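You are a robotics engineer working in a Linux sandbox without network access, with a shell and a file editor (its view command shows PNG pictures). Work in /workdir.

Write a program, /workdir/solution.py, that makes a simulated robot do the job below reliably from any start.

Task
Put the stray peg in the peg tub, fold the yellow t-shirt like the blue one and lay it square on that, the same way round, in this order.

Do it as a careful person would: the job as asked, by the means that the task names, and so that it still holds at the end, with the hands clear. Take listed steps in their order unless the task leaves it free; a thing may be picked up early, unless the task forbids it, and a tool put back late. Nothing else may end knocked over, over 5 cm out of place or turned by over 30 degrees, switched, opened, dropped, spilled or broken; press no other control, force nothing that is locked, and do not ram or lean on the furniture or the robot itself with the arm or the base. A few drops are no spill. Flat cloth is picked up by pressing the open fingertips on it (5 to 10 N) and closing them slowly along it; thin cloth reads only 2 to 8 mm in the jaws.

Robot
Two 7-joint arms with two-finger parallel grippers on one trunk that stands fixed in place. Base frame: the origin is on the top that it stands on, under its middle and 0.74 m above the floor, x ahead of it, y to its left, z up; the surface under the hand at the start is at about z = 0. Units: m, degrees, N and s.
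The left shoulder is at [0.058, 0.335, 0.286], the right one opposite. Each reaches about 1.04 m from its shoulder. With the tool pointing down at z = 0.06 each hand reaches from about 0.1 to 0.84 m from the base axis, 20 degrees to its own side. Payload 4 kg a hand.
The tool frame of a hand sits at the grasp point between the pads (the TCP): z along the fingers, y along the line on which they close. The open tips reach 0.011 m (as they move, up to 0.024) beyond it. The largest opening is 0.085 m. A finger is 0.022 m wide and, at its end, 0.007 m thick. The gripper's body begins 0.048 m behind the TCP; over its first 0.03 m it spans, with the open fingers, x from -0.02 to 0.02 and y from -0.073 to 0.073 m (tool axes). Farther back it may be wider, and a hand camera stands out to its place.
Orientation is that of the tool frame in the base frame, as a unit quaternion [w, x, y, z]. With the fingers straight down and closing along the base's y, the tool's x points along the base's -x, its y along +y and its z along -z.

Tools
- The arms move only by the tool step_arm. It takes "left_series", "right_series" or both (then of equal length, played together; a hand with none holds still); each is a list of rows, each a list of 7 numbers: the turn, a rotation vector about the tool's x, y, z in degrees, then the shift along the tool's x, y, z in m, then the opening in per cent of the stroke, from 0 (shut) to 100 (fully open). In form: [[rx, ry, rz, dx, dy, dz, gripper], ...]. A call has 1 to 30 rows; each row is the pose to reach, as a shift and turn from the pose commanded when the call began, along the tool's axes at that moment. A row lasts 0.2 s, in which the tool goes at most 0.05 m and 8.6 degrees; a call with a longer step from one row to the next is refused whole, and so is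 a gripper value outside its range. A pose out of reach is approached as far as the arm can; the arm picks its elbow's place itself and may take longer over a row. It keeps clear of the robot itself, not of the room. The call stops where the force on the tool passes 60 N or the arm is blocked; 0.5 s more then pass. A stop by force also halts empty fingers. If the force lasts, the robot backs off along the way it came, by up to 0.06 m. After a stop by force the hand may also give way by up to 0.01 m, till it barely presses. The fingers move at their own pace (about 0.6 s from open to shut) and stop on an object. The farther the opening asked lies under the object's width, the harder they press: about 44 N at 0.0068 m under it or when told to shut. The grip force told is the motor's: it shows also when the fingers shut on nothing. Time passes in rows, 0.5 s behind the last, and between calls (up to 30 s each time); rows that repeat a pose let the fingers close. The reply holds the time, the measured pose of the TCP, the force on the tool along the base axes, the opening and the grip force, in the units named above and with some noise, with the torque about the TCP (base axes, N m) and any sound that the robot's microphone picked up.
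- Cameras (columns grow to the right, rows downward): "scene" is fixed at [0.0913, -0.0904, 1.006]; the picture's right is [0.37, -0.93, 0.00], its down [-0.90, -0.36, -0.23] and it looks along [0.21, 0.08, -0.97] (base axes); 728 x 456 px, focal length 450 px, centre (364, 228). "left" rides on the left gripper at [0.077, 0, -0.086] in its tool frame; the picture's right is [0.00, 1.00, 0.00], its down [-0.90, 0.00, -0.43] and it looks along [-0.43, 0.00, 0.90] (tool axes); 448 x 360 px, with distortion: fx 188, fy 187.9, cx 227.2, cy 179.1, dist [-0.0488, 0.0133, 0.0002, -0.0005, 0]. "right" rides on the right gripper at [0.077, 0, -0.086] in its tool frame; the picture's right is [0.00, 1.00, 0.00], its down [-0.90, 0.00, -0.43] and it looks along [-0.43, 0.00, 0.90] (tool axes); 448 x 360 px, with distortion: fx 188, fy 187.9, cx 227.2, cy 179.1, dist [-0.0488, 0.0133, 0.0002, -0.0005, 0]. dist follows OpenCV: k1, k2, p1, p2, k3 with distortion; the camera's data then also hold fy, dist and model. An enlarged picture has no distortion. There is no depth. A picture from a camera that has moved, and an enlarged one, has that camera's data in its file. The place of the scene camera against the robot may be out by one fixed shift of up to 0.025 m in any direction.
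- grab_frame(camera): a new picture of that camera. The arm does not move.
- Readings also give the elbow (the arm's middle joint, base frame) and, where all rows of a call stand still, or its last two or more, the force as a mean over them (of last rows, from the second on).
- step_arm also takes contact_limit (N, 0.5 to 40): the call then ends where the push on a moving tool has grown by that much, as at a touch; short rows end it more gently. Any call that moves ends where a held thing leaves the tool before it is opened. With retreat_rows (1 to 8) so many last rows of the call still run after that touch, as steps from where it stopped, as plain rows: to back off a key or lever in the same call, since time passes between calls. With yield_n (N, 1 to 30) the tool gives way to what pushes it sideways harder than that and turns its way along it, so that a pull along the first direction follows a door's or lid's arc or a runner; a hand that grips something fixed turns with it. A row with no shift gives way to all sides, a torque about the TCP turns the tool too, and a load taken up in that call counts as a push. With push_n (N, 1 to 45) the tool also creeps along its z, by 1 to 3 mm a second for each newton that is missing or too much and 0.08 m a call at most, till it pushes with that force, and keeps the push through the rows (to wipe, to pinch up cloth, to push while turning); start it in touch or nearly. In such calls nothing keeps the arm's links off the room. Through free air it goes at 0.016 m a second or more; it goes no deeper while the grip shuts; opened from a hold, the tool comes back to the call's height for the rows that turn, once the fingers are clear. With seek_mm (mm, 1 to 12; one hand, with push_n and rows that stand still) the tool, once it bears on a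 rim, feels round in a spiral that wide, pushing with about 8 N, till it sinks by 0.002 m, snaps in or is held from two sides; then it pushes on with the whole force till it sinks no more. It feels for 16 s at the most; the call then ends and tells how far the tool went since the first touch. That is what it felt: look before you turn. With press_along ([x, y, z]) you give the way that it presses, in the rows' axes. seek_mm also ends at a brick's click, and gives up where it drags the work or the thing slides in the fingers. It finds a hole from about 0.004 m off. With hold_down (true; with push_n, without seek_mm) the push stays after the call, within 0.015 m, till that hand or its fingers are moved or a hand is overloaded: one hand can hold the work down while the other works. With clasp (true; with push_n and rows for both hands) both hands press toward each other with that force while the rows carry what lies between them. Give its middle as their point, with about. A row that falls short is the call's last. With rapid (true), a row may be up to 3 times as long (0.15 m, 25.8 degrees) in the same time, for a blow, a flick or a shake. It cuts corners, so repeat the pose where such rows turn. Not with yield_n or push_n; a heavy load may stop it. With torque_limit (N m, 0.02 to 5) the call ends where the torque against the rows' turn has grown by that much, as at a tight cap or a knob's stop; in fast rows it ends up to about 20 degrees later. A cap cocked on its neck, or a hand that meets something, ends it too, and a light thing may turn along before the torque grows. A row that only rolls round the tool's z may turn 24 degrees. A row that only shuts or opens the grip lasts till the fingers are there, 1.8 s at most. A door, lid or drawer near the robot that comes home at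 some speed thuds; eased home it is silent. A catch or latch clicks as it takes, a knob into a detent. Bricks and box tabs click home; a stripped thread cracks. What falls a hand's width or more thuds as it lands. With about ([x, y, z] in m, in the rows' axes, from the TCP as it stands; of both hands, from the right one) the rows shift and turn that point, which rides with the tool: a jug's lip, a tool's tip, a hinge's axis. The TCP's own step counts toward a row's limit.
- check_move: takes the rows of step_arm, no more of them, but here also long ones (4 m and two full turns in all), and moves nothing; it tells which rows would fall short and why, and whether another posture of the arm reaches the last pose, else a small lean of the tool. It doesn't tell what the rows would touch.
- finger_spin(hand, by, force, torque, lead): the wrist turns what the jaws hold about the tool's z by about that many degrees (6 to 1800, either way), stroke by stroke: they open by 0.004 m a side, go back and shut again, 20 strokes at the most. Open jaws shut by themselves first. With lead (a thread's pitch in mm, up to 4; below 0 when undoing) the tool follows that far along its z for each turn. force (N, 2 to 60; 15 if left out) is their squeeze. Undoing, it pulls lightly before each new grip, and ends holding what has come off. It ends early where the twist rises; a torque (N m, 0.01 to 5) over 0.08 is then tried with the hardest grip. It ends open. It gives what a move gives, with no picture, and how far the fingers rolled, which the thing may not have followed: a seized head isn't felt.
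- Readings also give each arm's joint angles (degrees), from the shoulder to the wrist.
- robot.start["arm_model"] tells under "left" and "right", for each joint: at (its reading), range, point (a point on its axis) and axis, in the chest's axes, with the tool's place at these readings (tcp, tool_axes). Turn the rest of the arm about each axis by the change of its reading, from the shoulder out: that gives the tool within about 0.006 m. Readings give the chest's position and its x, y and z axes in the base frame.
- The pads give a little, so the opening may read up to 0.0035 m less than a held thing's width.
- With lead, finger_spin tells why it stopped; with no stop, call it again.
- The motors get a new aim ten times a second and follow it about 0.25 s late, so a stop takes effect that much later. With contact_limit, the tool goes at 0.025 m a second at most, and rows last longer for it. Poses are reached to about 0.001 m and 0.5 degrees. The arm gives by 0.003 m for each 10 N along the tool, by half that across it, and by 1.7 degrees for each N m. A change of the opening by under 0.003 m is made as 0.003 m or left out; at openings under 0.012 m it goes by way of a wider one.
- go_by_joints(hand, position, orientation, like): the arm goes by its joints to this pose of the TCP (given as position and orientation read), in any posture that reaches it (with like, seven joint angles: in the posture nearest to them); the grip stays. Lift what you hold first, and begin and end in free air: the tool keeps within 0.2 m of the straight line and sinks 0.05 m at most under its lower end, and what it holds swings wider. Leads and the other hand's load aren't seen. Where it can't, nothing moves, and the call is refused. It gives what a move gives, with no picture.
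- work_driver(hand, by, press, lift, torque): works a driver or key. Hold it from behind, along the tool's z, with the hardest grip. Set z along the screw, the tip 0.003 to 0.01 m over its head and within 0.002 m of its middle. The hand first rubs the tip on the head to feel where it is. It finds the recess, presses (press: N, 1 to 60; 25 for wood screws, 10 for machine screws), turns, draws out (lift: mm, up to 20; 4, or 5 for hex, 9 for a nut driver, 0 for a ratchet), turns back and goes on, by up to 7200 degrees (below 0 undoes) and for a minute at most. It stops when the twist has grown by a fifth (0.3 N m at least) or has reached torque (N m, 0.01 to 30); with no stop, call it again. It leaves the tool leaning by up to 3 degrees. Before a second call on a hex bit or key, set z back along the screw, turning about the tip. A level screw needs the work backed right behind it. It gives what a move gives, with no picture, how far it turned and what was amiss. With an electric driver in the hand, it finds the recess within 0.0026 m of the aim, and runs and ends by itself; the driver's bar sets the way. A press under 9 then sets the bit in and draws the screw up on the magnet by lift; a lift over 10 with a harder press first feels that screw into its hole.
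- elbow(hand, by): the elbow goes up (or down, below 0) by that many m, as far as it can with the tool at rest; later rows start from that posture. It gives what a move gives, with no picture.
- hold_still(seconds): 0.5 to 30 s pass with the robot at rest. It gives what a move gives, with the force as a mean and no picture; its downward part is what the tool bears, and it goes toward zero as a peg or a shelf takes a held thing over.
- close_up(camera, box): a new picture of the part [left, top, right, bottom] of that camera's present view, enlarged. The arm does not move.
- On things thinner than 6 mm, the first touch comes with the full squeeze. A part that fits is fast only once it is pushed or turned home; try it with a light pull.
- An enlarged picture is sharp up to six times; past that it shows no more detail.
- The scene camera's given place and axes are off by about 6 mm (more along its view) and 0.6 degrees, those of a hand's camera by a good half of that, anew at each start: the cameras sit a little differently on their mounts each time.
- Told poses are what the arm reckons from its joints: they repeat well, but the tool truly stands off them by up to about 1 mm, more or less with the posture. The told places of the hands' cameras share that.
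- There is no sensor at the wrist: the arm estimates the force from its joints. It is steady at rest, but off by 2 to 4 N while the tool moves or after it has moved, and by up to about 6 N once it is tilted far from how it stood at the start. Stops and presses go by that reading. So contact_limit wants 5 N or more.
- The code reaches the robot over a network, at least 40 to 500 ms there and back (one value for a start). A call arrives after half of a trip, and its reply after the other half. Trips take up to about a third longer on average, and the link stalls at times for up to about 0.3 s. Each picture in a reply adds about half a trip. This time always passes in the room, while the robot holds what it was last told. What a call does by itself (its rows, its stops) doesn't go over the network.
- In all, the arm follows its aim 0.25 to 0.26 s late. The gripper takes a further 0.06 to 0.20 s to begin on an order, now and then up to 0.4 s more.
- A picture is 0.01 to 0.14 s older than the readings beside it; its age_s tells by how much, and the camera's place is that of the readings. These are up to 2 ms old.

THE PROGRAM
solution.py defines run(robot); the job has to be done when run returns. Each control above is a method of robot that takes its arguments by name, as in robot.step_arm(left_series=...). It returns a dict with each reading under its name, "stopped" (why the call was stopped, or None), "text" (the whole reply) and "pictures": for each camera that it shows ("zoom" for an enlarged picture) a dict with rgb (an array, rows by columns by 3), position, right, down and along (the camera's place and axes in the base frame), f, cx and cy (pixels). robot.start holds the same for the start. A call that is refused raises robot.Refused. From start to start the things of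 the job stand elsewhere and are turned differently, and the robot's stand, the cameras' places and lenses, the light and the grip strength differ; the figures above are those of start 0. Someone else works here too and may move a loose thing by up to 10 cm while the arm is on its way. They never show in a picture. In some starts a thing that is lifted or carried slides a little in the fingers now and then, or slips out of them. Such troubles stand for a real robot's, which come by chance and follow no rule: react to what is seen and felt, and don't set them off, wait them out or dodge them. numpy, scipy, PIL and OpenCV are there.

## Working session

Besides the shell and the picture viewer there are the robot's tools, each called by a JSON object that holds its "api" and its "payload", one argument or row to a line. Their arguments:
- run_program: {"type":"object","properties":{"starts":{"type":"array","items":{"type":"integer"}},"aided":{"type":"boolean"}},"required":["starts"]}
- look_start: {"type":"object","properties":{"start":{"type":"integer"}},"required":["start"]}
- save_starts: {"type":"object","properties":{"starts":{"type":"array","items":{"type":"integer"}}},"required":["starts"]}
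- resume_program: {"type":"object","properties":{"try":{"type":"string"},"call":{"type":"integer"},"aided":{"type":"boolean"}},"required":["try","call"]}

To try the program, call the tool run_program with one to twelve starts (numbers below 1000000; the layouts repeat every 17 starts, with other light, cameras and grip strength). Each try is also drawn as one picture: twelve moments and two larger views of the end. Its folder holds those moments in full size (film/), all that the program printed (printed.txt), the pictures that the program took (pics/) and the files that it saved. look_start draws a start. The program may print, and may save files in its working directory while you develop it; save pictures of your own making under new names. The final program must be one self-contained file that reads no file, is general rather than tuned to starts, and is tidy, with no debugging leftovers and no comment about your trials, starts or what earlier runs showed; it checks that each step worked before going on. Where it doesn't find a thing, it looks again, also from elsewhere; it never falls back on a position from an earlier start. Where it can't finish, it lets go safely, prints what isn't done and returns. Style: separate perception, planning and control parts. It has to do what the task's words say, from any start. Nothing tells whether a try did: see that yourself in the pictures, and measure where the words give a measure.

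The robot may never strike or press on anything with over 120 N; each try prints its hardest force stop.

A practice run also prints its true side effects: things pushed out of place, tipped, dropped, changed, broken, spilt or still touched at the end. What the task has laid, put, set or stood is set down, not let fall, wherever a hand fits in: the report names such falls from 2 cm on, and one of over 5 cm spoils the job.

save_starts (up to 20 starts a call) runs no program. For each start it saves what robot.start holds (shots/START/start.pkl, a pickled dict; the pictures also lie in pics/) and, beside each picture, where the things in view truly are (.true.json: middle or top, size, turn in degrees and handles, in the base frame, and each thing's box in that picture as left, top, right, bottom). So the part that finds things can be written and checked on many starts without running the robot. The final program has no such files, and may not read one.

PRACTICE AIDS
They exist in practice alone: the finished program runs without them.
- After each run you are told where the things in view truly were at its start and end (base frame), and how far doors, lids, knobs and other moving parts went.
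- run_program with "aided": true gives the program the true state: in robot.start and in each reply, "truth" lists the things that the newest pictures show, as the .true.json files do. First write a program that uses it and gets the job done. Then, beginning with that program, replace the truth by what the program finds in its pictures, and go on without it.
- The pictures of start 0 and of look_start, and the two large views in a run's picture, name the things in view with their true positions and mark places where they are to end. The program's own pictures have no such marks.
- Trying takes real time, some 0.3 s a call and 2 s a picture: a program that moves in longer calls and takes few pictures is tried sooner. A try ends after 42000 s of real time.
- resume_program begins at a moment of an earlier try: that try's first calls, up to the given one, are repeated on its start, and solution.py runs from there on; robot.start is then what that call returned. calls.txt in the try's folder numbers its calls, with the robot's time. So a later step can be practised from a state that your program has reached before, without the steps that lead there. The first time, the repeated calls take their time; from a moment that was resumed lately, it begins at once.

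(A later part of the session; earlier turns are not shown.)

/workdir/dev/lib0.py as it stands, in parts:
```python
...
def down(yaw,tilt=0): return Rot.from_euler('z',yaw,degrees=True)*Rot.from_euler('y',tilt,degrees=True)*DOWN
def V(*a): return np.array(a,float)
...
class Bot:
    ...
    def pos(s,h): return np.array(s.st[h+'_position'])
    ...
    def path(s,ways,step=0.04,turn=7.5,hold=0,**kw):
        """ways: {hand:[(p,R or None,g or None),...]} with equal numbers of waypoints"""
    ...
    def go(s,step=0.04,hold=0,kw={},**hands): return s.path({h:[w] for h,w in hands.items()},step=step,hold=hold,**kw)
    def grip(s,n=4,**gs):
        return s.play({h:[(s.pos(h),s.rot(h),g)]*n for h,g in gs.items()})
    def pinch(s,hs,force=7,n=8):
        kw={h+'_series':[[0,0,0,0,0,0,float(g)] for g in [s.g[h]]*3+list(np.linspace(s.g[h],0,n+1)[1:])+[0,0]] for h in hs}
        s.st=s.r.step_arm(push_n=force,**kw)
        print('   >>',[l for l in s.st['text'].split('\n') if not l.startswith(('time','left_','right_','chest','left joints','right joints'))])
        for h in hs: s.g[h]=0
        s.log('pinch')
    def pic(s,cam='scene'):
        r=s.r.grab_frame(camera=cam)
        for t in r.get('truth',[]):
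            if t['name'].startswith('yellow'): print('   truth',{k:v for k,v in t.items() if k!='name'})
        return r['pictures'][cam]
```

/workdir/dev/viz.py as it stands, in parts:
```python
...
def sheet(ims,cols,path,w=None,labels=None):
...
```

```bash
cd /workdir; cat > dev/e2.py <<'E'
def tee(b,cam='scene'):
    r=b.r.grab_frame(camera=cam)
    t=[t for t in r['truth'] if t['name'].startswith('yellow')][0]
    print('   truth',t['own_corners'],t['neck'],t['lies_open'],t['top_z'])
    return np.array(t['own_corners']),np.array(t['neck']),np.array(t['centre'])
def run(robot):
    b=Bot(robot)
    t=[t for t in robot.start['truth'] if t['name'].startswith('yellow')][0]
    oc=np.array(t['own_corners']); c=np.array(t['centre'])
    d=oc[3]-c; yaw=np.degrees(np.arctan2(d[1],d[0]))+63
    p=oc[3]+Rot.from_euler('z',yaw,degrees=True).apply([0.016,0.005,0])
    b.go(right=(V(p[0],p[1],0.12),down(yaw),50),left=(V(0.3,0.42,0.3),down(0),50))
    b.go(right=(V(p[0],p[1],0.028),None,50))
    b.pinch(['right'],n=5)
    y0=c[1]
    Rr=Rot.from_euler('x',35,degrees=True)*down(0)
    b.path({'right':[(V(c[0],c[1],0.3),down(0)),(V(0.3,y0+0.03,0.54),Rr)]},hold=2)
    tee(b)
    b.path({'right':[(V(0.3,y0+0.03,0.44),Rr),(V(0.3,y0-0.22,0.12),down(0))]})
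    oc,neck,c=tee(b)
    p=oc[2]; d=b.pos('right')-p; d[2]=0; d/=np.linalg.norm(d); p=p+0.018*d
    b.go(left=(V(p[0],p[1],0.14),down(0),50))
    b.pic('left')
    b.go(left=(V(p[0],p[1],0.028),down(0),50))
    b.pinch(['left'],n=5)
    b.go(left=(V(0.42,y0+0.17,0.42),),right=(V(0.42,y0-0.21,0.42),),hold=3)
    tee(b)
    b.path({'left':[(V(0.48,y0+0.17,0.36),),(V(0.16,y0+0.17,0.04),)],'right':[(V(0.48,y0-0.21,0.36),),(V(0.16,y0-0.21,0.04),)]},hold=1)
    b.grip(left=50,right=50)
    b.go(left=(V(0.3,0.45,0.3),),right=(V(0.3,-0.28,0.3),))
    tee(b)
E
cat dev/lib0.py dev/e2.py > solution.py
```

```text
(no output)
```

{"api": "run_program", "payload": {
  "starts": [0,6,9,10],
  "aided": true
}}

```text
start 0: the program ran to its end; ended at 43 s after 17 calls; force stops 0; side effects: none; picture: runs/004_start0/film.png
truly, at the start (base frame, m): stray peg middle [0.174, -0.027, 0.005], turned 8.0 degrees; peg tub top [0.484, -0.132, 0.004], turned 73.0 degrees; yellow t-shirt middle [0.357, 0.125, 0.022], its own corners (two of the hem, then the upper outer ends) [[0.407, 0.113, 0.005], [0.387, 0.111, 0.002], [0.341, 0.191, 0.001], [0.409, 0.022, 0.001]], the middle of its top edge [0.296, 0.1, 0.002], 23% lying open; peg tub middle [0.484, -0.132, 0.02], turned 73.0 degrees; folded blue t-shirt middle [0.257, 0.454, 0.031], turned 88.0 degrees; folded green t-shirt middle [0.258, 0.465, 0.01], turned 86.0 degrees
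truly, at the end (base frame, m): stray peg middle [0.174, -0.027, 0.005], turned 8.0 degrees; peg tub top [0.484, -0.132, 0.004], turned 73.0 degrees; yellow t-shirt middle [0.238, 0.122, 0.016], its own corners (two of the hem, then the upper outer ends) [[0.392, 0.012, 0.006], [0.303, 0.296, 0.002], [0.222, 0.324, 0.001], [0.189, -0.1, 0.001]], the middle of its top edge [0.187, 0.131, 0.002], 43% lying open; folded blue t-shirt middle [0.257, 0.454, 0.031], turned 88.0 degrees; folded green t-shirt middle [0.258, 0.465, 0.01], turned 86.0 degrees; peg tub middle [0.484, -0.132, 0.02], turned 73.0 degrees
 0.42  0.3  ] gap 0.0429 F [-0.2, 0.2, 1.1] el [0.02 0.55 0.64] j7 155.9 | r [ 0.3   -0.094  0.119] gap 0.0033 F [1.4, 1.2, -0.3] el [ 0.23 -0.29  0.67] j7 111.0 
   truth [[0.28, 0.023, 0.004], [0.337, 0.111, 0.001], [0.289, 0.207, 0.001], [0.285, -0.095, 0.091]] [0.222, 0.045, 0.004] 0.27 0.112
[19.5]  | l [0.289 0.19  0.142] gap 0.0429 F [-0.3, 0.7, 0.9] el [0.21 0.4  0.67] j7 112.7 | r [ 0.301 -0.093  0.119] gap 0.0033 F [1.4, 1.2, -0.4] el [ 0.23 -0.29  0.67] j7 111.1 
   truth {'centre': [0.298, 0.062, 0.031], 'corners': [[0.232, -0.044, 0.021], [0.317, -0.11, 0.082], [0.362, 0.167, 0.009], [0.286, 0.249, 0.014]], 'top_z': 0.112, 'own_corners': [[0.28, 0.023, 0.004], [0.337, 0.111, 0.001], [0.289, 0.207, 0.001], [0.285, -0.095, 0.091]], 'lies_open': 0.27, 'neck': [0.222, 0.045, 0.004]}
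[20.9]  | l [0.29  0.187 0.03 ] gap 0.0435 F [-0.2, -0.1, 10.4] el [0.3  0.31 0.63] j7 83.7 | r [ 0.301 -0.093  0.119] gap 0.0033 F [1.3, 1.2, -0.5] el [ 0.23 -0.29  0.67] j7 111.1 
   >> []
[28.7] pinch | l [0.29  0.188 0.034] gap 0.0069 F [-0.9, -1.8, 5.9] el [0.3  0.32 0.63] j7 85.3 | r [ 0.301 -0.093  0.119] gap 0.0033 F [1.4, 1.4, -0.4] el [ 0.23 -0.29  0.67] j7 111.1 
[32.2]  | l [0.42  0.289 0.419] gap 0.0045 F [-0.4, -10.2, 0.9] el [0.15 0.45 0.68] j7 152.1 | r [ 0.419 -0.081  0.422] gap 0.0033 F [3.0, 13.2, -2.4] el [ 0.21 -0.32  0.68] j7 133.9 
   truth [[0.429, 0.025, 0.173], [0.4, 0.303, 0.218], [0.408, 0.34, 0.333], [0.403, -0.083, 0.394]] [0.38, 0.136, 0.275] 0.21 0.415
   >> ['left hand out of reach, approached as far as the arm can: row 13 (row 13: joint 4 at its end (1 is at the shoulder); short by 0.04 m and 0.0 degrees)']
[36.8]  | l [0.242 0.296 0.122] gap 0.0045 F [-2.6, -15.1, -0.5] el [0.16 0.51 0.66] j7 116.1 | r [ 0.218 -0.083  0.094] gap 0.0033 F [3.5, 16.2, -0.9] el [ 0.21 -0.26  0.67] j7 93.6 
   >> ["right hand out of reach, approached as far as the arm can: row 1 (row 1: the arm can't take that pose from this posture; short by 0.0 m and 3.0 degrees)"]
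[39.4]  | l [0.243 0.29  0.121] gap 0.0423 F [-0.8, 0.1, 0.4] el [0.16 0.51 0.65] j7 116.1 | r [ 0.222 -0.072  0.099] gap 0.0423 F [0.9, 1.9, -0.3] el [ 0.21 -0.26  0.67] j7 93.6 
[43.2]  | l [0.294 0.456 0.308] gap 0.0423 F [-0.1, 0.8, -0.1] el [0.03 0.63 0.59] j7 148.9 | r [ 0.292 -0.302  0.292] gap 0.0423 F [0.5, -0.2, -0.2] el [-0.01 -0.35  0.7 ] j7 175.4 
   truth [[0.392, 0.012, 0.006], [0.303, 0.296, 0.002], [0.222, 0.324, 0.001], [0.189, -0.1, 0.001]] [0.187, 0.131, 0.002] 0.43 0.049

start 6: the program ran to its end; ended at 44 s after 17 calls; force stops 0; side effects: none; picture: runs/004_start6/film.png
truly, at the start (base frame, m): stray peg middle [0.223, -0.012, 0.005], turned 88.0 degrees; peg tub top [0.451, -0.142, 0.004], turned 42.0 degrees; yellow t-shirt middle [0.434, 0.157, 0.022], its own corners (two of the hem, then the upper outer ends) [[0.48, 0.181, 0.005], [0.466, 0.167, 0.002], [0.379, 0.197, 0.001], [0.541, 0.114, 0.001]], the middle of its top edge [0.405, 0.098, 0.002], 23% lying open; peg tub middle [0.451, -0.142, 0.02], turned 42.0 degrees; folded blue t-shirt middle [0.37, 0.526, 0.031], turned 102.0 degrees; folded green t-shirt middle [0.368, 0.528, 0.01], turned 99.0 degrees
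truly, at the end (base frame, m): stray peg middle [0.223, -0.013, 0.005], turned 87.0 degrees; peg tub top [0.451, -0.142, 0.004], turned 42.0 degrees; yellow t-shirt middle [0.253, 0.231, 0.017], its own corners (two of the hem, then the upper outer ends) [[0.301, 0.101, 0.001], [0.251, 0.334, 0.002], [0.223, 0.378, 0.001], [0.253, 0.072, 0.008]], the middle of its top edge [0.317, 0.281, 0.008], 30% lying open; folded blue t-shirt middle [0.37, 0.526, 0.031], turned 102.0 degrees; folded green t-shirt middle [0.368, 0.528, 0.01], turned 99.0 degrees; peg tub middle [0.451, -0.142, 0.02], turned 42.0 degrees
j7 106.0 
   truth [[0.211, 0.234, 0.254], [0.321, 0.104, 0.107], [0.298, 0.212, 0.094], [0.287, 0.202, 0.508]] [0.27, 0.287, 0.284] 0.13 0.528
[20.6]  | l [0.3  0.42 0.3 ] gap 0.0423 F [-0.1, 0.9, 0.8] el [0.02 0.56 0.64] j7 154.9 | r [ 0.3   -0.062  0.119] gap 0.0037 F [-2.6, 0.5, -1.3] el [ 0.26 -0.28  0.65] j7 102.1 
   truth [[0.271, 0.141, 0.052], [0.23, 0.121, 0.002], [0.297, 0.202, 0.001], [0.284, -0.064, 0.091]] [0.326, 0.12, 0.029] 0.26 0.113
[24.2]  | l [0.297 0.184 0.142] gap 0.0423 F [-0.6, -0.4, 1.7] el [0.22 0.4  0.67] j7 111.5 | r [ 0.3   -0.062  0.119] gap 0.0037 F [-2.9, 0.6, -1.2] el [ 0.26 -0.28  0.65] j7 102.1 
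   truth {'centre': [0.281, 0.076, 0.026], 'corners': [[0.178, 0.161, 0.014], [0.259, -0.067, 0.076], [0.324, -0.063, 0.078], [0.334, 0.222, 0.008]], 'top_z': 0.113, 'own_corners': [[0.271, 0.142, 0.052], [0.23, 0.121, 0.002], [0.297, 0.202, 0.001], [0.284, -0.064, 0.091]], 'lies_open': 0.26, 'neck': [0.326, 0.12, 0.029]}
[25.9]  | l [0.297 0.184 0.029] gap 0.0428 F [-0.1, -0.7, 6.6] el [0.31 0.32 0.62] j7 85.2 | r [ 0.3   -0.062  0.119] gap 0.0037 F [-2.6, 0.4, -1.5] el [ 0.26 -0.28  0.65] j7 102.1 
   >> []
[29.1] pinch | l [0.298 0.184 0.03 ] gap 0.0071 F [0.6, -0.5, 7.2] el [0.31 0.32 0.62] j7 85.5 | r [ 0.3   -0.062  0.119] gap 0.0037 F [-2.8, 0.4, -1.2] el [ 0.26 -0.28  0.65] j7 102.1 
[32.7]  | l [0.419 0.324 0.419] gap 0.0071 F [-1.0, -6.8, -0.1] el [0.14 0.46 0.68] j7 155.8 | r [ 0.419 -0.051  0.422] gap 0.0039 F [0.7, 7.9, -2.1] el [ 0.24 -0.3   0.66] j7 126.4 
   truth [[0.373, 0.079, 0.167], [0.365, 0.345, 0.265], [0.421, 0.326, 0.375], [0.402, -0.052, 0.394]] [0.46, 0.199, 0.378] 0.22 0.432
   >> ['left hand out of reach, approached as far as the arm can: row 12 (row 12: joint 4 at its end (1 is at the shoulder); short by 0.004 m and 0.0 degrees)']
[37.1]  | l [0.244 0.329 0.122] gap 0.0076 F [-0.9, -9.5, 0.3] el [0.13 0.51 0.66] j7 126.0 | r [ 0.243 -0.052  0.121] gap 0.0039 F [0.2, 9.3, -1.7] el [ 0.24 -0.27  0.66] j7 93.4 
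[40.9]  | l [0.243 0.326 0.122] gap 0.0421 F [-0.9, 0.4, 0.6] el [0.13 0.5  0.66] j7 124.2 | r [ 0.244 -0.048  0.123] gap 0.0428 F [-0.8, -0.2, -0.7] el [ 0.24 -0.27  0.66] j7 93.0 
[43.9]  | l [0.3   0.456 0.299] gap 0.0421 F [-0.7, -1.0, 0.0] el [0.02 0.6  0.61] j7 154.0 | r [ 0.3   -0.286  0.301] gap 0.0428 F [-1.1, -1.1, 1.0] el [ 0.   -0.32  0.7 ] j7 175.4 
   truth [[0.301, 0.101, 0.001], [0.251, 0.334, 0.002], [0.223, 0.378, 0.001], [0.253, 0.072, 0.008]] [0.317, 0.281, 0.008] 0.3 0.058

start 9: the program ran to its end; ended at 40 s after 17 calls; force stops 0; side effects: none; picture: runs/004_start9/film.png
truly, at the start (base frame, m): stray peg middle [0.228, -0.028, 0.005], turned 23.0 degrees; peg tub top [0.472, -0.08, 0.004], turned 55.0 degrees; yellow t-shirt middle [0.365, 0.178, 0.022], its own corners (two of the hem, then the upper outer ends) [[0.417, 0.178, 0.005], [0.397, 0.172, 0.002], [0.336, 0.24, 0.001], [0.438, 0.089, 0.001]], the middle of its top edge [0.311, 0.141, 0.002], 23% lying open; peg tub middle [0.472, -0.08, 0.02], turned 55.0 degrees; folded blue t-shirt middle [0.31, 0.526, 0.031], turned 75.0 degrees
truly, at the end (base frame, m): stray peg middle [0.228, -0.028, 0.005], turned 23.0 degrees; peg tub top [0.472, -0.08, 0.004], turned 55.0 degrees; yellow t-shirt middle [0.353, 0.001, 0.022], its own corners (two of the hem, then the upper outer ends) [[0.385, -0.081, 0.037], [0.448, 0.05, 0.001], [0.393, 0.065, 0.001], [0.167, 0.014, 0.001]], the middle of its top edge [0.35, -0.1, 0.027], 27% lying open; folded blue t-shirt middle [0.31, 0.526, 0.031], turned 75.0 degrees; folded green t-shirt middle [0.314, 0.534, 0.01], turned 72.0 degrees; peg tub middle [0.472, -0.08, 0.02], turned 55.0 degrees
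l [0.01 0.51 0.66] j7 163.2 | r [ 0.299 -0.042  0.12 ] gap 0.0034 F [0.6, 0.7, 0.1] el [ 0.24 -0.25  0.66] j7 109.1 
   truth [[0.325, 0.089, 0.001], [0.289, 0.316, 0.002], [0.252, 0.215, 0.001], [0.284, -0.045, 0.092]] [0.286, 0.085, 0.004] 0.26 0.112
[18.9]  | l [0.255 0.196 0.141] gap 0.0426 F [1.0, 1.3, 0.6] el [0.17 0.38 0.69] j7 117.3 | r [ 0.3   -0.042  0.12 ] gap 0.0034 F [0.4, 0.5, 0.0] el [ 0.24 -0.25  0.66] j7 109.1 
   truth {'centre': [0.285, 0.124, 0.033], 'corners': [[0.246, 0.3, 0.013], [0.275, -0.047, 0.092], [0.322, -0.053, 0.077], [0.328, 0.286, 0.007]], 'top_z': 0.112, 'own_corners': [[0.325, 0.089, 0.001], [0.289, 0.316, 0.002], [0.252, 0.215, 0.001], [0.284, -0.044, 0.092]], 'lies_open': 0.26, 'neck': [0.286, 0.085, 0.004]}
[20.4]  | l [0.256 0.196 0.031] gap 0.0445 F [0.8, -0.4, 14.9] el [0.27 0.27 0.65] j7 79.1 | r [ 0.3   -0.042  0.12 ] gap 0.0034 F [0.4, 0.6, -0.1] el [ 0.24 -0.25  0.66] j7 109.1 
   >> []
[28.8] pinch | l [0.256 0.195 0.035] gap 0.0087 F [0.8, -2.4, 7.7] el [0.27 0.28 0.65] j7 80.4 | r [ 0.3   -0.042  0.12 ] gap 0.0034 F [0.3, 0.9, -0.2] el [ 0.24 -0.25  0.66] j7 109.1 
   >> ['stopped in row 9 (left hand): the held thing left the tool; the commanded pose is now the measured one']
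[31.4]  | l [0.374 0.304 0.308] gap 0.0000 F [0.9, -0.3, -1.2] el [0.09 0.42 0.7 ] j7 159.6 | r [ 0.386 -0.036  0.334] gap 0.0034 F [1.3, -0.4, -1.9] el [ 0.21 -0.29  0.68] j7 126.6 stopped in row 9 (left hand): the held thing left the tool; the commanded pose is now the measured one
   truth [[0.336, -0.098, 0.055], [0.446, 0.027, 0.002], [0.401, 0.066, 0.001], [0.37, -0.038, 0.306]] [0.311, -0.101, 0.084] 0.15 0.326
   >> ['left hand out of reach, approached as far as the arm can: row 13 (row 13: joint 4 at its end (1 is at the shoulder); short by 0.004 m and 0.0 degrees)']
[35.3]  | l [0.243 0.348 0.122] gap 0.0000 F [2.0, 0.6, 0.9] el [0.1  0.51 0.66] j7 133.9 | r [ 0.24  -0.032  0.12 ] gap 0.0034 F [0.7, 0.7, 0.4] el [ 0.22 -0.24  0.67] j7 99.2 
[37.9]  | l [0.243 0.348 0.124] gap 0.0426 F [0.6, 0.4, 1.0] el [0.1  0.51 0.66] j7 134.3 | r [ 0.24  -0.032  0.12 ] gap 0.0429 F [-0.1, -0.3, 0.6] el [ 0.21 -0.24  0.67] j7 99.2 
[40.0]  | l [0.3   0.45  0.299] gap 0.0426 F [0.3, -0.3, -0.1] el [0.01 0.58 0.62] j7 157.7 | r [ 0.3   -0.28   0.301] gap 0.0429 F [0.9, 0.2, -0.7] el [ 0.   -0.32  0.7 ] j7 173.9 
   truth [[0.385, -0.081, 0.037], [0.448, 0.05, 0.001], [0.393, 0.065, 0.001], [0.167, 0.014, 0.001]] [0.35, -0.1, 0.027] 0.27 0.075

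start 10: the program ran to its end; ended at 40 s after 17 calls; force stops 0; side effects: none; picture: runs/004_start10/film.png
truly, at the start (base frame, m): stray peg middle [0.327, -0.015, 0.005], turned 157.0 degrees; peg tub top [0.473, -0.218, 0.004], turned 59.0 degrees; yellow t-shirt middle [0.465, 0.177, 0.022], its own corners (two of the hem, then the upper outer ends) [[0.515, 0.192, 0.005], [0.498, 0.18, 0.002], [0.419, 0.227, 0.001], [0.562, 0.114, 0.001]], the middle of its top edge [0.425, 0.125, 0.002], 23% lying open; peg tub middle [0.473, -0.218, 0.02], turned 59.0 degrees; folded blue t-shirt middle [0.316, 0.416, 0.031], turned 84.0 degrees; folded green t-shirt middle [0.318, 0.43, 0.01], turned 81.0 degrees
truly, at the end (base frame, m): stray peg middle [0.333, -0.015, 0.005], turned 152.0 degrees; peg tub top [0.473, -0.218, 0.004], turned 59.0 degrees; yellow t-shirt middle [0.259, 0.156, 0.012], its own corners (two of the hem, then the upper outer ends) [[0.38, -0.005, 0.002], [0.416, 0.288, 0.003], [0.225, 0.353, 0.048], [0.195, -0.04, 0.001]], the middle of its top edge [0.226, 0.207, 0.021], 52% lying open; folded blue t-shirt middle [0.316, 0.416, 0.031], turned 84.0 degrees; folded green t-shirt middle [0.318, 0.43, 0.01], turned 81.0 degrees; peg tub middle [0.473, -0.218, 0.02], turned 59.0 degrees
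.24  0.67] j7 108.8 
   truth [[0.216, 0.264, 0.259], [0.291, 0.111, 0.11], [0.301, 0.23, 0.098], [0.286, 0.222, 0.511]] [0.258, 0.307, 0.289] 0.13 0.53
[20.4]  | l [0.3  0.42 0.3 ] gap 0.0428 F [0.3, 1.5, -0.2] el [0.   0.52 0.66] j7 163.3 | r [ 0.3   -0.042  0.118] gap 0.0032 F [-0.1, -0.5, 0.4] el [ 0.25 -0.26  0.66] j7 105.9 
   truth [[0.216, 0.144, 0.011], [0.292, 0.117, 0.001], [0.28, 0.229, 0.001], [0.284, -0.042, 0.09]] [0.209, 0.13, 0.032] 0.27 0.112
[22.8]  | l [0.282 0.211 0.139] gap 0.0428 F [1.0, 0.5, 0.1] el [0.19 0.41 0.68] j7 115.6 | r [ 0.3   -0.041  0.119] gap 0.0032 F [0.6, -0.9, 0.5] el [ 0.25 -0.26  0.66] j7 106.0 
   truth {'centre': [0.279, 0.086, 0.025], 'corners': [[0.231, 0.196, 0.009], [0.254, -0.041, 0.068], [0.321, -0.043, 0.072], [0.333, 0.247, 0.006]], 'top_z': 0.113, 'own_corners': [[0.216, 0.144, 0.011], [0.292, 0.117, 0.001], [0.28, 0.229, 0.001], [0.285, -0.042, 0.091]], 'lies_open': 0.27, 'neck': [0.209, 0.13, 0.032]}
[24.3]  | l [0.281 0.211 0.029] gap 0.0428 F [0.8, -0.1, 3.6] el [0.3  0.32 0.63] j7 83.5 | r [ 0.3   -0.041  0.119] gap 0.0032 F [0.6, -0.9, 0.5] el [ 0.25 -0.26  0.66] j7 106.0 
   >> []
[27.9] pinch | l [0.281 0.211 0.029] gap 0.0040 F [0.9, 0.6, 9.0] el [0.3  0.32 0.63] j7 81.8 | r [ 0.3   -0.041  0.119] gap 0.0032 F [0.7, -0.9, 0.4] el [ 0.25 -0.26  0.66] j7 106.0 
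[31.5]  | l [0.422 0.344 0.417] gap 0.0040 F [-0.9, -4.1, -0.1] el [0.15 0.49 0.67] j7 153.7 | r [ 0.419 -0.031  0.421] gap 0.0032 F [-0.7, 3.6, 1.0] el [ 0.24 -0.28  0.66] j7 127.6 
   truth [[0.394, 0.012, 0.141], [0.448, 0.285, 0.131], [0.431, 0.36, 0.379], [0.403, -0.032, 0.393]] [0.42, 0.215, 0.392] 0.17 0.431
   >> ['left hand out of reach, approached as far as the arm can: row 13 (row 13: joint 4 at its end (1 is at the shoulder); short by 0.039 m and 0.0 degrees)']
[35.1]  | l [0.242 0.348 0.121] gap 0.0040 F [-1.5, -5.3, -1.0] el [0.11 0.53 0.65] j7 128.6 | r [ 0.216 -0.031  0.094] gap 0.0032 F [2.0, 4.6, 0.2] el [ 0.22 -0.22  0.66] j7 89.5 
[37.4]  | l [0.242 0.349 0.121] gap 0.0428 F [0.3, -2.2, 0.1] el [0.11 0.53 0.65] j7 128.6 | r [ 0.216 -0.031  0.094] gap 0.0425 F [-0.3, 0.0, -0.1] el [ 0.22 -0.22  0.66] j7 89.3 
[40.0]  | l [0.3   0.451 0.3  ] gap 0.0428 F [-0.9, -0.4, 0.4] el [0.01 0.58 0.62] j7 157.4 | r [ 0.3   -0.282  0.3  ] gap 0.0425 F [-1.1, -0.2, 0.1] el [ 0.   -0.32  0.7 ] j7 175.2 
   truth [[0.38, -0.005, 0.002], [0.416, 0.288, 0.003], [0.225, 0.353, 0.048], [0.195, -0.04, 0.001]] [0.226, 0.207, 0.021] 0.52 0.067
```

```bash
cd /workdir; ls -ld --time-style=full-iso runs/*; for d in $(ls -d runs/* | tail -4); do echo $d; cut -c1-250 $d/printed.txt | grep -E 'truth|>>|pinch'; done
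```

```text
drwxr-xr-x 4 agent agent 4096 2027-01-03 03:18:02.251258270 +0000 runs/002_start0
drwxr-xr-x 4 agent agent 4096 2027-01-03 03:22:21.367269199 +0000 runs/003_start0
drwxr-xr-x 4 agent agent 4096 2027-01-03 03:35:03.727301354 +0000 runs/004_start0
drwxr-xr-x 4 agent agent 4096 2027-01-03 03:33:45.159298040 +0000 runs/004_start10
drwxr-xr-x 4 agent agent 4096 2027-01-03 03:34:17.231299393 +0000 runs/004_start6
drwxr-xr-x 4 agent agent 4096 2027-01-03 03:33:46.179298083 +0000 runs/004_start9
runs/004_start0
   >> []
[7.8] pinch | l [0.301 0.42  0.3  ] gap 0.0429 F [-0.2, 0.3, 1.1] el [0.02 0.55 0.64] j7 155.9 | r [0.426 0.029 0.027] gap 0.0036 F [0.2, 3.5, 8.0] el [ 0.36 -0.19  0.55] j7 108.1 
   truth [[0.251, 0.16, 0.255], [0.33, 0.115, 0.111], [0.286, 0.207, 0.103], [0.284, 0.171, 0.513]] [0.209, 0.195, 0.287] 0.12 0.529
   truth [[0.28, 0.023, 0.004], [0.337, 0.111, 0.001], [0.289, 0.207, 0.001], [0.285, -0.095, 0.091]] [0.222, 0.045, 0.004] 0.27 0.112
   truth {'centre': [0.298, 0.062, 0.031], 'corners': [[0.232, -0.044, 0.021], [0.317, -0.11, 0.082], [0.362, 0.167, 0.009], [0.286, 0.249, 0.014]], 'top_z': 0.112, 'own_corners': [[0.28, 0.023, 0.004], [0.337, 0.111, 0.001], [0.289, 0.207, 0.001], [
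   >> []
[28.7] pinch | l [0.29  0.188 0.034] gap 0.0069 F [-0.9, -1.8, 5.9] el [0.3  0.32 0.63] j7 85.3 | r [ 0.301 -0.093  0.119] gap 0.0033 F [1.4, 1.4, -0.4] el [ 0.23 -0.29  0.67] j7 111.1 
   truth [[0.429, 0.025, 0.173], [0.4, 0.303, 0.218], [0.408, 0.34, 0.333], [0.403, -0.083, 0.394]] [0.38, 0.136, 0.275] 0.21 0.415
   >> ['left hand out of reach, approached as far as the arm can: row 13 (row 13: joint 4 at its end (1 is at the shoulder); short by 0.04 m and 0.0 degrees)']
   >> ["right hand out of reach, approached as far as the arm can: row 1 (row 1: the arm can't take that pose from this posture; short by 0.0 m and 3.0 degrees)"]
   truth [[0.392, 0.012, 0.006], [0.303, 0.296, 0.002], [0.222, 0.324, 0.001], [0.189, -0.1, 0.001]] [0.187, 0.131, 0.002] 0.43 0.049
runs/004_start10
   >> []
[12.7] pinch | l [0.3  0.42 0.3 ] gap 0.0428 F [0.3, 1.4, -0.3] el [0.   0.51 0.66] j7 163.4 | r [0.574 0.129 0.028] gap 0.0035 F [-1.1, -0.4, 7.6] el [ 0.4  -0.12  0.42] j7 155.3 
   truth [[0.216, 0.264, 0.259], [0.291, 0.111, 0.11], [0.301, 0.23, 0.098], [0.286, 0.222, 0.511]] [0.258, 0.307, 0.289] 0.13 0.53
   truth [[0.216, 0.144, 0.011], [0.292, 0.117, 0.001], [0.28, 0.229, 0.001], [0.284, -0.042, 0.09]] [0.209, 0.13, 0.032] 0.27 0.112
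   truth {'centre': [0.279, 0.086, 0.025], 'corners': [[0.231, 0.196, 0.009], [0.254, -0.041, 0.068], [0.321, -0.043, 0.072], [0.333, 0.247, 0.006]], 'top_z': 0.113, 'own_corners': [[0.216, 0.144, 0.011], [0.292, 0.117, 0.001], [0.28, 0.229, 0.001], 
   >> []
[27.9] pinch | l [0.281 0.211 0.029] gap 0.0040 F [0.9, 0.6, 9.0] el [0.3  0.32 0.63] j7 81.8 | r [ 0.3   -0.041  0.119] gap 0.0032 F [0.7, -0.9, 0.4] el [ 0.25 -0.26  0.66] j7 106.0 
   truth [[0.394, 0.012, 0.141], [0.448, 0.285, 0.131], [0.431, 0.36, 0.379], [0.403, -0.032, 0.393]] [0.42, 0.215, 0.392] 0.17 0.431
   >> ['left hand out of reach, approached as far as the arm can: row 13 (row 13: joint 4 at its end (1 is at the shoulder); short by 0.039 m and 0.0 degrees)']
   truth [[0.38, -0.005, 0.002], [0.416, 0.288, 0.003], [0.225, 0.353, 0.048], [0.195, -0.04, 0.001]] [0.226, 0.207, 0.021] 0.52 0.067
runs/004_start6
   >> []
[12.3] pinch | l [0.3  0.42 0.3 ] gap 0.0423 F [-0.1, 1.0, 0.9] el [0.02 0.56 0.64] j7 154.9 | r [0.551 0.132 0.028] gap 0.0076 F [0.4, 2.6, 6.8] el [ 0.41 -0.14  0.42] j7 159.3 
   truth [[0.211, 0.234, 0.254], [0.321, 0.104, 0.107], [0.298, 0.212, 0.094], [0.287, 0.202, 0.508]] [0.27, 0.287, 0.284] 0.13 0.528
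   truth [[0.271, 0.141, 0.052], [0.23, 0.121, 0.002], [0.297, 0.202, 0.001], [0.284, -0.064, 0.091]] [0.326, 0.12, 0.029] 0.26 0.113
   truth {'centre': [0.281, 0.076, 0.026], 'corners': [[0.178, 0.161, 0.014], [0.259, -0.067, 0.076], [0.324, -0.063, 0.078], [0.334, 0.222, 0.008]], 'top_z': 0.113, 'own_corners': [[0.271, 0.142, 0.052], [0.23, 0.121, 0.002], [0.297, 0.202, 0.001], 
   >> []
[29.1] pinch | l [0.298 0.184 0.03 ] gap 0.0071 F [0.6, -0.5, 7.2] el [0.31 0.32 0.62] j7 85.5 | r [ 0.3   -0.062  0.119] gap 0.0037 F [-2.8, 0.4, -1.2] el [ 0.26 -0.28  0.65] j7 102.1 
   truth [[0.373, 0.079, 0.167], [0.365, 0.345, 0.265], [0.421, 0.326, 0.375], [0.402, -0.052, 0.394]] [0.46, 0.199, 0.378] 0.22 0.432
   >> ['left hand out of reach, approached as far as the arm can: row 12 (row 12: joint 4 at its end (1 is at the shoulder); short by 0.004 m and 0.0 degrees)']
   truth [[0.301, 0.101, 0.001], [0.251, 0.334, 0.002], [0.223, 0.378, 0.001], [0.253, 0.072, 0.008]] [0.317, 0.281, 0.008] 0.3 0.058
runs/004_start9
   >> []
[8.6] pinch | l [0.301 0.42  0.3  ] gap 0.0426 F [1.6, 0.0, -0.5] el [0.01 0.51 0.66] j7 163.3 | r [0.453 0.1   0.028] gap 0.0042 F [-0.4, 1.0, 7.2] el [ 0.36 -0.15  0.51] j7 124.0 
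   truth [[0.317, 0.195, 0.252], [0.336, 0.294, 0.106], [0.253, 0.221, 0.097], [0.285, 0.222, 0.511]] [0.294, 0.156, 0.283] 0.12 0.528
   truth [[0.325, 0.089, 0.001], [0.289, 0.316, 0.002], [0.252, 0.215, 0.001], [0.284, -0.045, 0.092]] [0.286, 0.085, 0.004] 0.26 0.112
   truth {'centre': [0.285, 0.124, 0.033], 'corners': [[0.246, 0.3, 0.013], [0.275, -0.047, 0.092], [0.322, -0.053, 0.077], [0.328, 0.286, 0.007]], 'top_z': 0.112, 'own_corners': [[0.325, 0.089, 0.001], [0.289, 0.316, 0.002], [0.252, 0.215, 0.001], [
   >> []
[28.8] pinch | l [0.256 0.195 0.035] gap 0.0087 F [0.8, -2.4, 7.7] el [0.27 0.28 0.65] j7 80.4 | r [ 0.3   -0.042  0.12 ] gap 0.0034 F [0.3, 0.9, -0.2] el [ 0.24 -0.25  0.66] j7 109.1 
   >> ['stopped in row 9 (left hand): the held thing left the tool; the commanded pose is now the measured one']
   truth [[0.336, -0.098, 0.055], [0.446, 0.027, 0.002], [0.401, 0.066, 0.001], [0.37, -0.038, 0.306]] [0.311, -0.101, 0.084] 0.15 0.326
   >> ['left hand out of reach, approached as far as the arm can: row 13 (row 13: joint 4 at its end (1 is at the shoulder); short by 0.004 m and 0.0 degrees)']
   truth [[0.385, -0.081, 0.037], [0.448, 0.05, 0.001], [0.393, 0.065, 0.001], [0.167, 0.014, 0.001]] [0.35, -0.1, 0.027] 0.27 0.075
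```

```bash
cd /workdir; python3 - <<'E'
import sys,glob,cv2
sys.path.insert(0,'dev')
from viz import *
ims=[];lab=[]
for s in (0,6,9,10):
    fs=sorted(glob.glob(f'runs/004_start{s}/pics/*.png'))[3:]
    for f in fs[1:]:
        i=cv2.imread(f)
        if 'scene' in f: i=i[20:380,80:560]
        ims.append(i); lab.append(f'{s} '+f.split('/')[-1])
sheet(ims,4,'pics/a.png',400,lab)
E
```

```text
(no output)
```

View /workdir/pics/a.png

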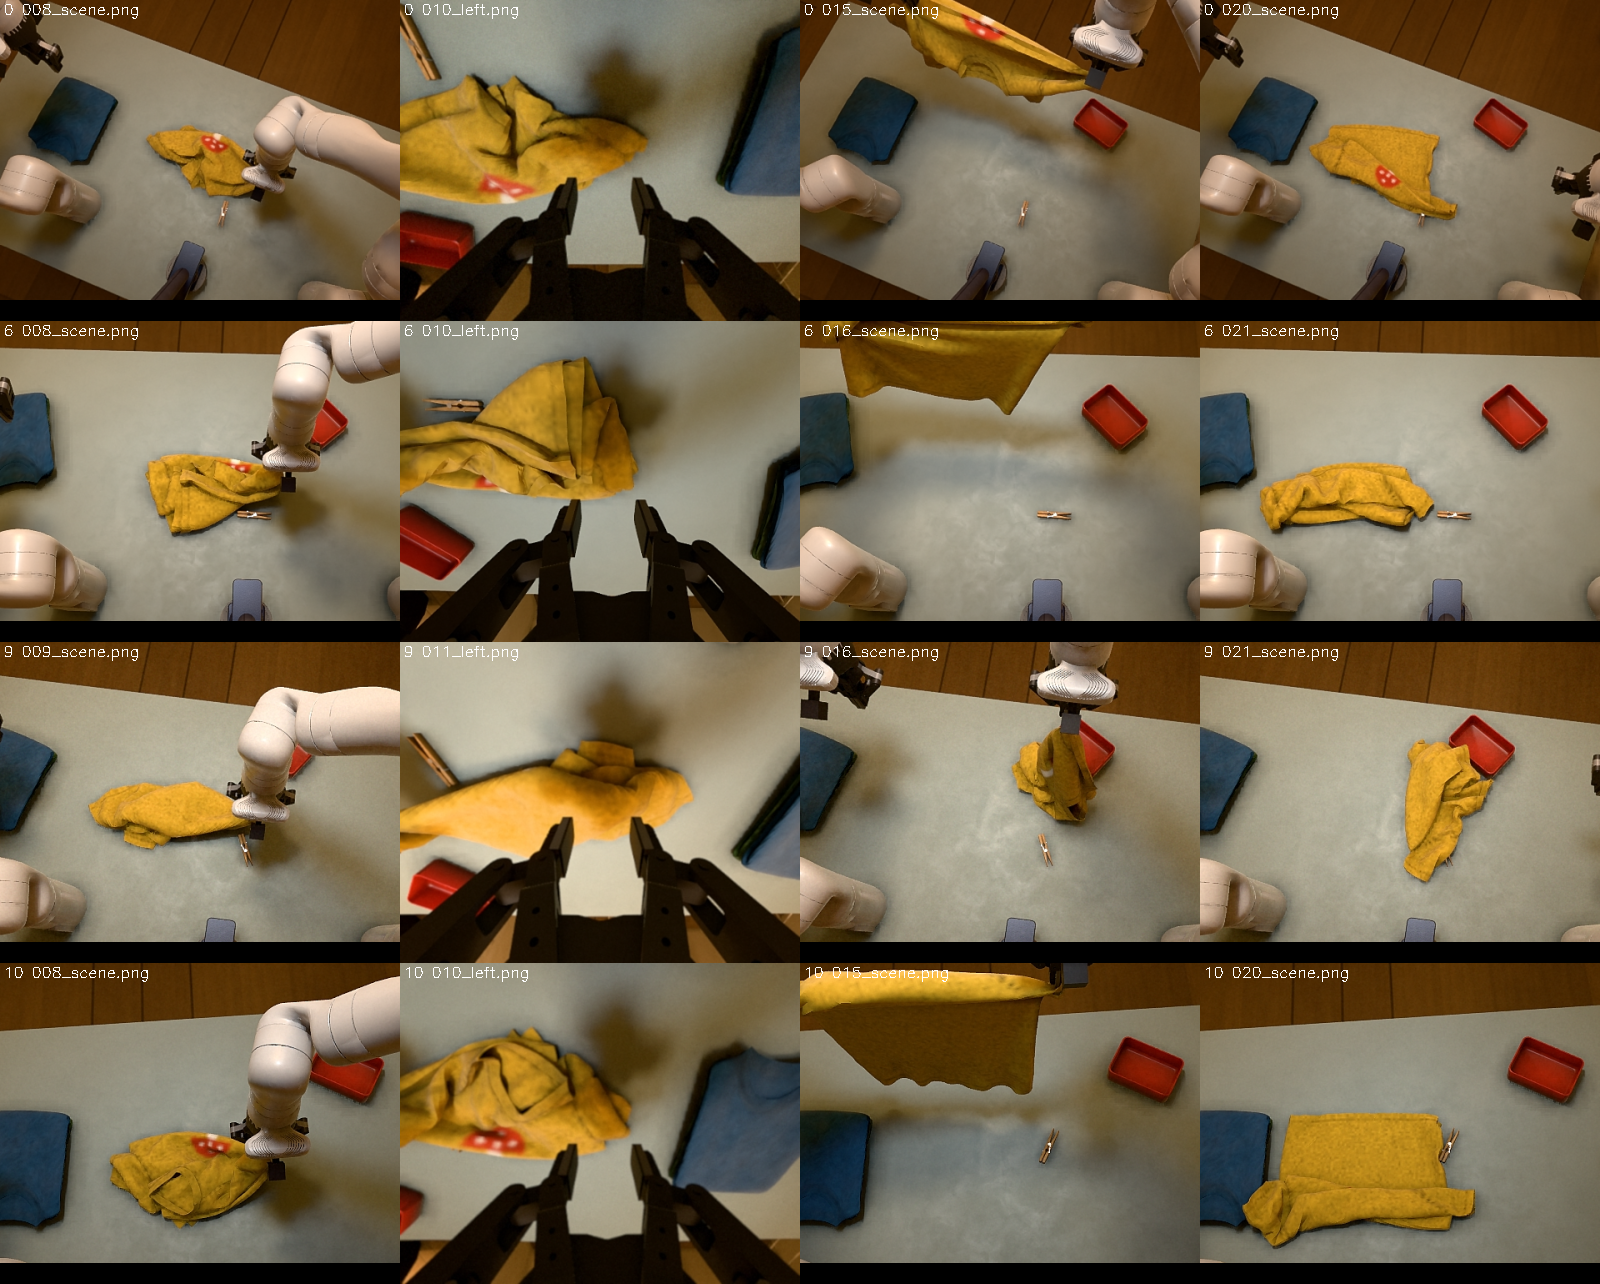

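```bash
cd /workdir; cat > dev/kin.py <<'E'
import numpy as np, pickle
from scipy.spatial.transform import Rotation as Rot
st=pickle.load(open('/workdir/shots/0/start.pkl','rb'))
def rod(a,t):
    K=np.array([[0,-a[2],a[1]],[a[2],0,-a[0]],[-a[1],a[0],0]]); return np.eye(3)+np.sin(t)*K+(1-np.cos(t))*K@K
class Chain:
    def __init__(s,start,h):
        m=start['arm_model'][h]; s.at=np.array(m['at']); s.rng=np.array(m['range'])
        s.pt=np.array(m['point'])+start['chest position']; s.ax=np.array(m['axis']); s.ax/=np.linalg.norm(s.ax,axis=1)[:,None]
        s.tcp=np.array(m['tcp'])+start['chest position']; s.R=np.array(m['tool_axes']).T
    def fk(s,q):
        R=np.eye(3); t=np.zeros(3); P=[];A=[]
        for i in range(7):
            P.append(R@s.pt[i]+t); A.append(R@s.ax[i])
            r=rod(s.ax[i],np.radians(q[i]-s.at[i])); t=t+R@(s.pt[i]-r@s.pt[i]); R=R@r
        return R@s.tcp+t,R@s.R,np.array(P),np.array(A)
if __name__=='__main__':
    np.set_printoptions(precision=3,suppress=True)
    for h in ('left','right'):
        c=Chain(st,h)
        p,R,P,A=c.fk(np.zeros(7)); print(h,p,R,P,A,sep='\n')
    c=Chain(st,'right'); print(c.fk([24.5, 53.6, -42.2, 58.2, 12.0, 91.6, 121.6])[0])
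E
python3 dev/kin.py; python3 - <<'E'
import pickle
for i in range(17):
    d=pickle.load(open(f'/workdir/shots/{i}/start.pkl','rb'))
    print(i,d['left_joint angles'],d['right_joint angles'],d['right_elbow'],d['left_orientation'],d['right_orientation'])
E
```

```text
left
[0.06  0.329 1.33 ]
[[-1. -0.  0.]
 [ 0. -1. -0.]
 [ 0. -0.  1.]]
[[0.06  0.33  0.158]
 [0.06  0.335 0.286]
 [0.06  0.342 0.496]
 [0.06  0.335 0.707]
 [0.06  0.329 0.915]
 [0.06  0.329 1.021]
 [0.06  0.329 1.188]]
[[ 0.  0. -1.]
 [-0.  1.  0.]
 [-0.  0.  1.]
 [-0.  1.  0.]
 [ 0. -0.  1.]
 [ 0.  1.  0.]
 [ 0. -0.  1.]]
right
[ 0.06  -0.329  1.33 ]
[[-1.  0.  0.]
 [-0. -1. -0.]
 [ 0. -0.  1.]]
[[ 0.06  -0.33   0.158]
 [ 0.06  -0.335  0.286]
 [ 0.06  -0.342  0.496]
 [ 0.06  -0.335  0.707]
 [ 0.06  -0.329  0.915]
 [ 0.06  -0.329  1.021]
 [ 0.06  -0.329  1.188]]
[[ 0.  0.  1.]
 [-0.  1.  0.]
 [-0. -0. -1.]
 [-0.  1.  0.]
 [-0.  0. -1.]
 [-0.  1.  0.]
 [-0.  0. -1.]]
[0.388 0.074 0.201]
0 [-25.6, 34.4, -69.1, 81.0, 32.0, 86.0, 137.8] [-10.7, 18.2, -45.7, 90.5, 13.3, 76.9, 143.5] [0.1842, -0.3612, 0.687] [0.0, -0.001, 1.0, 0.0] [0.0, 0.0, 1.0, 0.0]
1 [36.4, 30.9, 65.3, 85.2, -28.2, 81.8, -150.2] [20.9, 10.2, -19.8, 86.0, 3.5, 84.4, 139.3] [0.1299, -0.31, 0.7] [0.001, 0.0, 1.0, 0.0] [0.0, -0.001, 1.0, 0.0]
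2 [4.1, 16.8, -29.8, 81.6, 8.3, 83.8, 146.3] [-27.1, 27.3, -57.1, 88.2, 23.3, 77.1, 147.9] [0.2239, -0.4232, 0.662] [0.0, 0.0, 1.0, -0.001] [0.001, -0.002, 1.0, 0.001]
3 [-0.9, 12.8, -26.5, 95.4, 5.9, 73.2, 153.2] [-0.6, 21.2, -36.3, 93.7, 13.2, 69.5, 141.4] [0.2088, -0.338, 0.6789] [0.001, 0.0, 1.0, 0.0] [0.0, 0.001, 1.0, -0.001]
4 [-3.6, 10.6, -28.6, 89.0, 5.1, 81.5, 154.7] [-1.5, 19.7, -37.2, 90.3, 12.2, 74.1, 142.6] [0.1979, -0.3402, 0.6828] [0.001, 0.0, 1.0, -0.001] [0.001, 0.0, 1.0, 0.001]
5 [-8.9, 17.8, -40.4, 97.2, 12.2, 69.5, 145.5] [-13.6, 16.7, -47.3, 89.0, 12.3, 79.7, 145.3] [0.172, -0.3651, 0.6899] [0.0, 0.0, 1.0, 0.0] [-0.001, 0.0, 1.0, 0.001]
6 [-34.3, 24.6, -73.6, 99.4, 24.6, 74.6, 135.3] [-19.9, 19.2, -57.6, 88.5, 16.4, 81.2, 141.1] [0.1819, -0.3831, 0.6849] [0.001, 0.0, 1.0, 0.001] [0.002, 0.001, 1.0, 0.0]
7 [-50.1, 31.2, -84.2, 90.0, 31.1, 86.9, 145.0] [19.7, 25.7, -21.7, 80.9, 9.7, 75.2, 138.0] [0.2319, -0.2751, 0.666] [0.001, -0.001, 1.0, 0.0] [0.001, 0.0, 1.0, 0.0]
8 [-0.4, 12.9, -26.5, 93.8, 5.8, 74.6, 152.9] [-7.4, 19.6, -43.1, 92.4, 13.9, 73.5, 142.1] [0.1951, -0.355, 0.6841] [0.001, 0.0, 1.0, -0.001] [0.0, -0.001, 1.0, 0.0]
9 [-10.4, 15.3, -40.2, 94.5, 10.2, 74.1, 148.3] [2.6, 24.0, -37.0, 90.8, 15.1, 70.2, 137.6] [0.2281, -0.329, 0.6722] [-0.001, -0.001, 1.0, 0.001] [0.0, 0.0, 1.0, 0.0]
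10 [-20.6, 23.9, -47.0, 85.2, 17.5, 78.6, 152.6] [-4.8, 19.6, -41.8, 87.9, 13.4, 77.6, 141.7] [0.1971, -0.3479, 0.6839] [-0.001, 0.0, 1.0, -0.001] [0.0, 0.0, 1.0, -0.001]
11 [-32.4, 38.1, -75.6, 89.2, 37.1, 81.8, 134.3] [15.5, 20.4, -21.1, 79.5, 7.3, 81.4, 143.5] [0.201, -0.2973, 0.681] [0.0, 0.0, 1.0, 0.0] [0.001, 0.0, 1.0, 0.001]
12 [6.5, 19.1, -29.6, 82.8, 9.4, 80.5, 143.6] [-30.1, 33.6, -57.4, 86.7, 28.6, 75.6, 149.5] [0.2529, -0.4519, 0.6389] [0.0, 0.0, 1.0, 0.0] [-0.001, 0.003, 1.0, 0.001]
13 [12.9, 35.2, -30.0, 59.8, 16.8, 88.7, 141.4] [-38.4, 18.1, -74.4, 88.5, 17.6, 86.5, 143.8] [0.1519, -0.415, 0.688] [0.001, -0.001, 1.0, 0.0] [0.002, -0.002, 1.0, 0.0]
14 [-37.6, 25.5, -69.0, 81.7, 23.8, 88.7, 150.1] [8.2, 22.0, -31.6, 82.2, 11.5, 79.1, 140.1] [0.2141, -0.314, 0.677] [0.0, 0.0, 1.0, 0.001] [-0.001, -0.002, 1.0, -0.001]
15 [52.4, 34.9, 20.2, 48.6, -11.5, 98.0, 142.7] [26.0, 18.4, 60.4, 97.6, -16.7, 73.7, -142.1] [0.1881, -0.2769, 0.683] [0.001, -0.001, 1.0, 0.0] [0.0, -0.001, 1.0, 0.001]
16 [-37.0, 31.5, -70.0, 92.6, 30.3, 77.3, 142.8] [8.1, 21.6, -31.7, 80.4, 11.3, 81.0, 140.3] [0.212, -0.315, 0.678] [0.001, -0.001, 1.0, 0.0] [0.0, 0.0, 1.0, 0.0]
```

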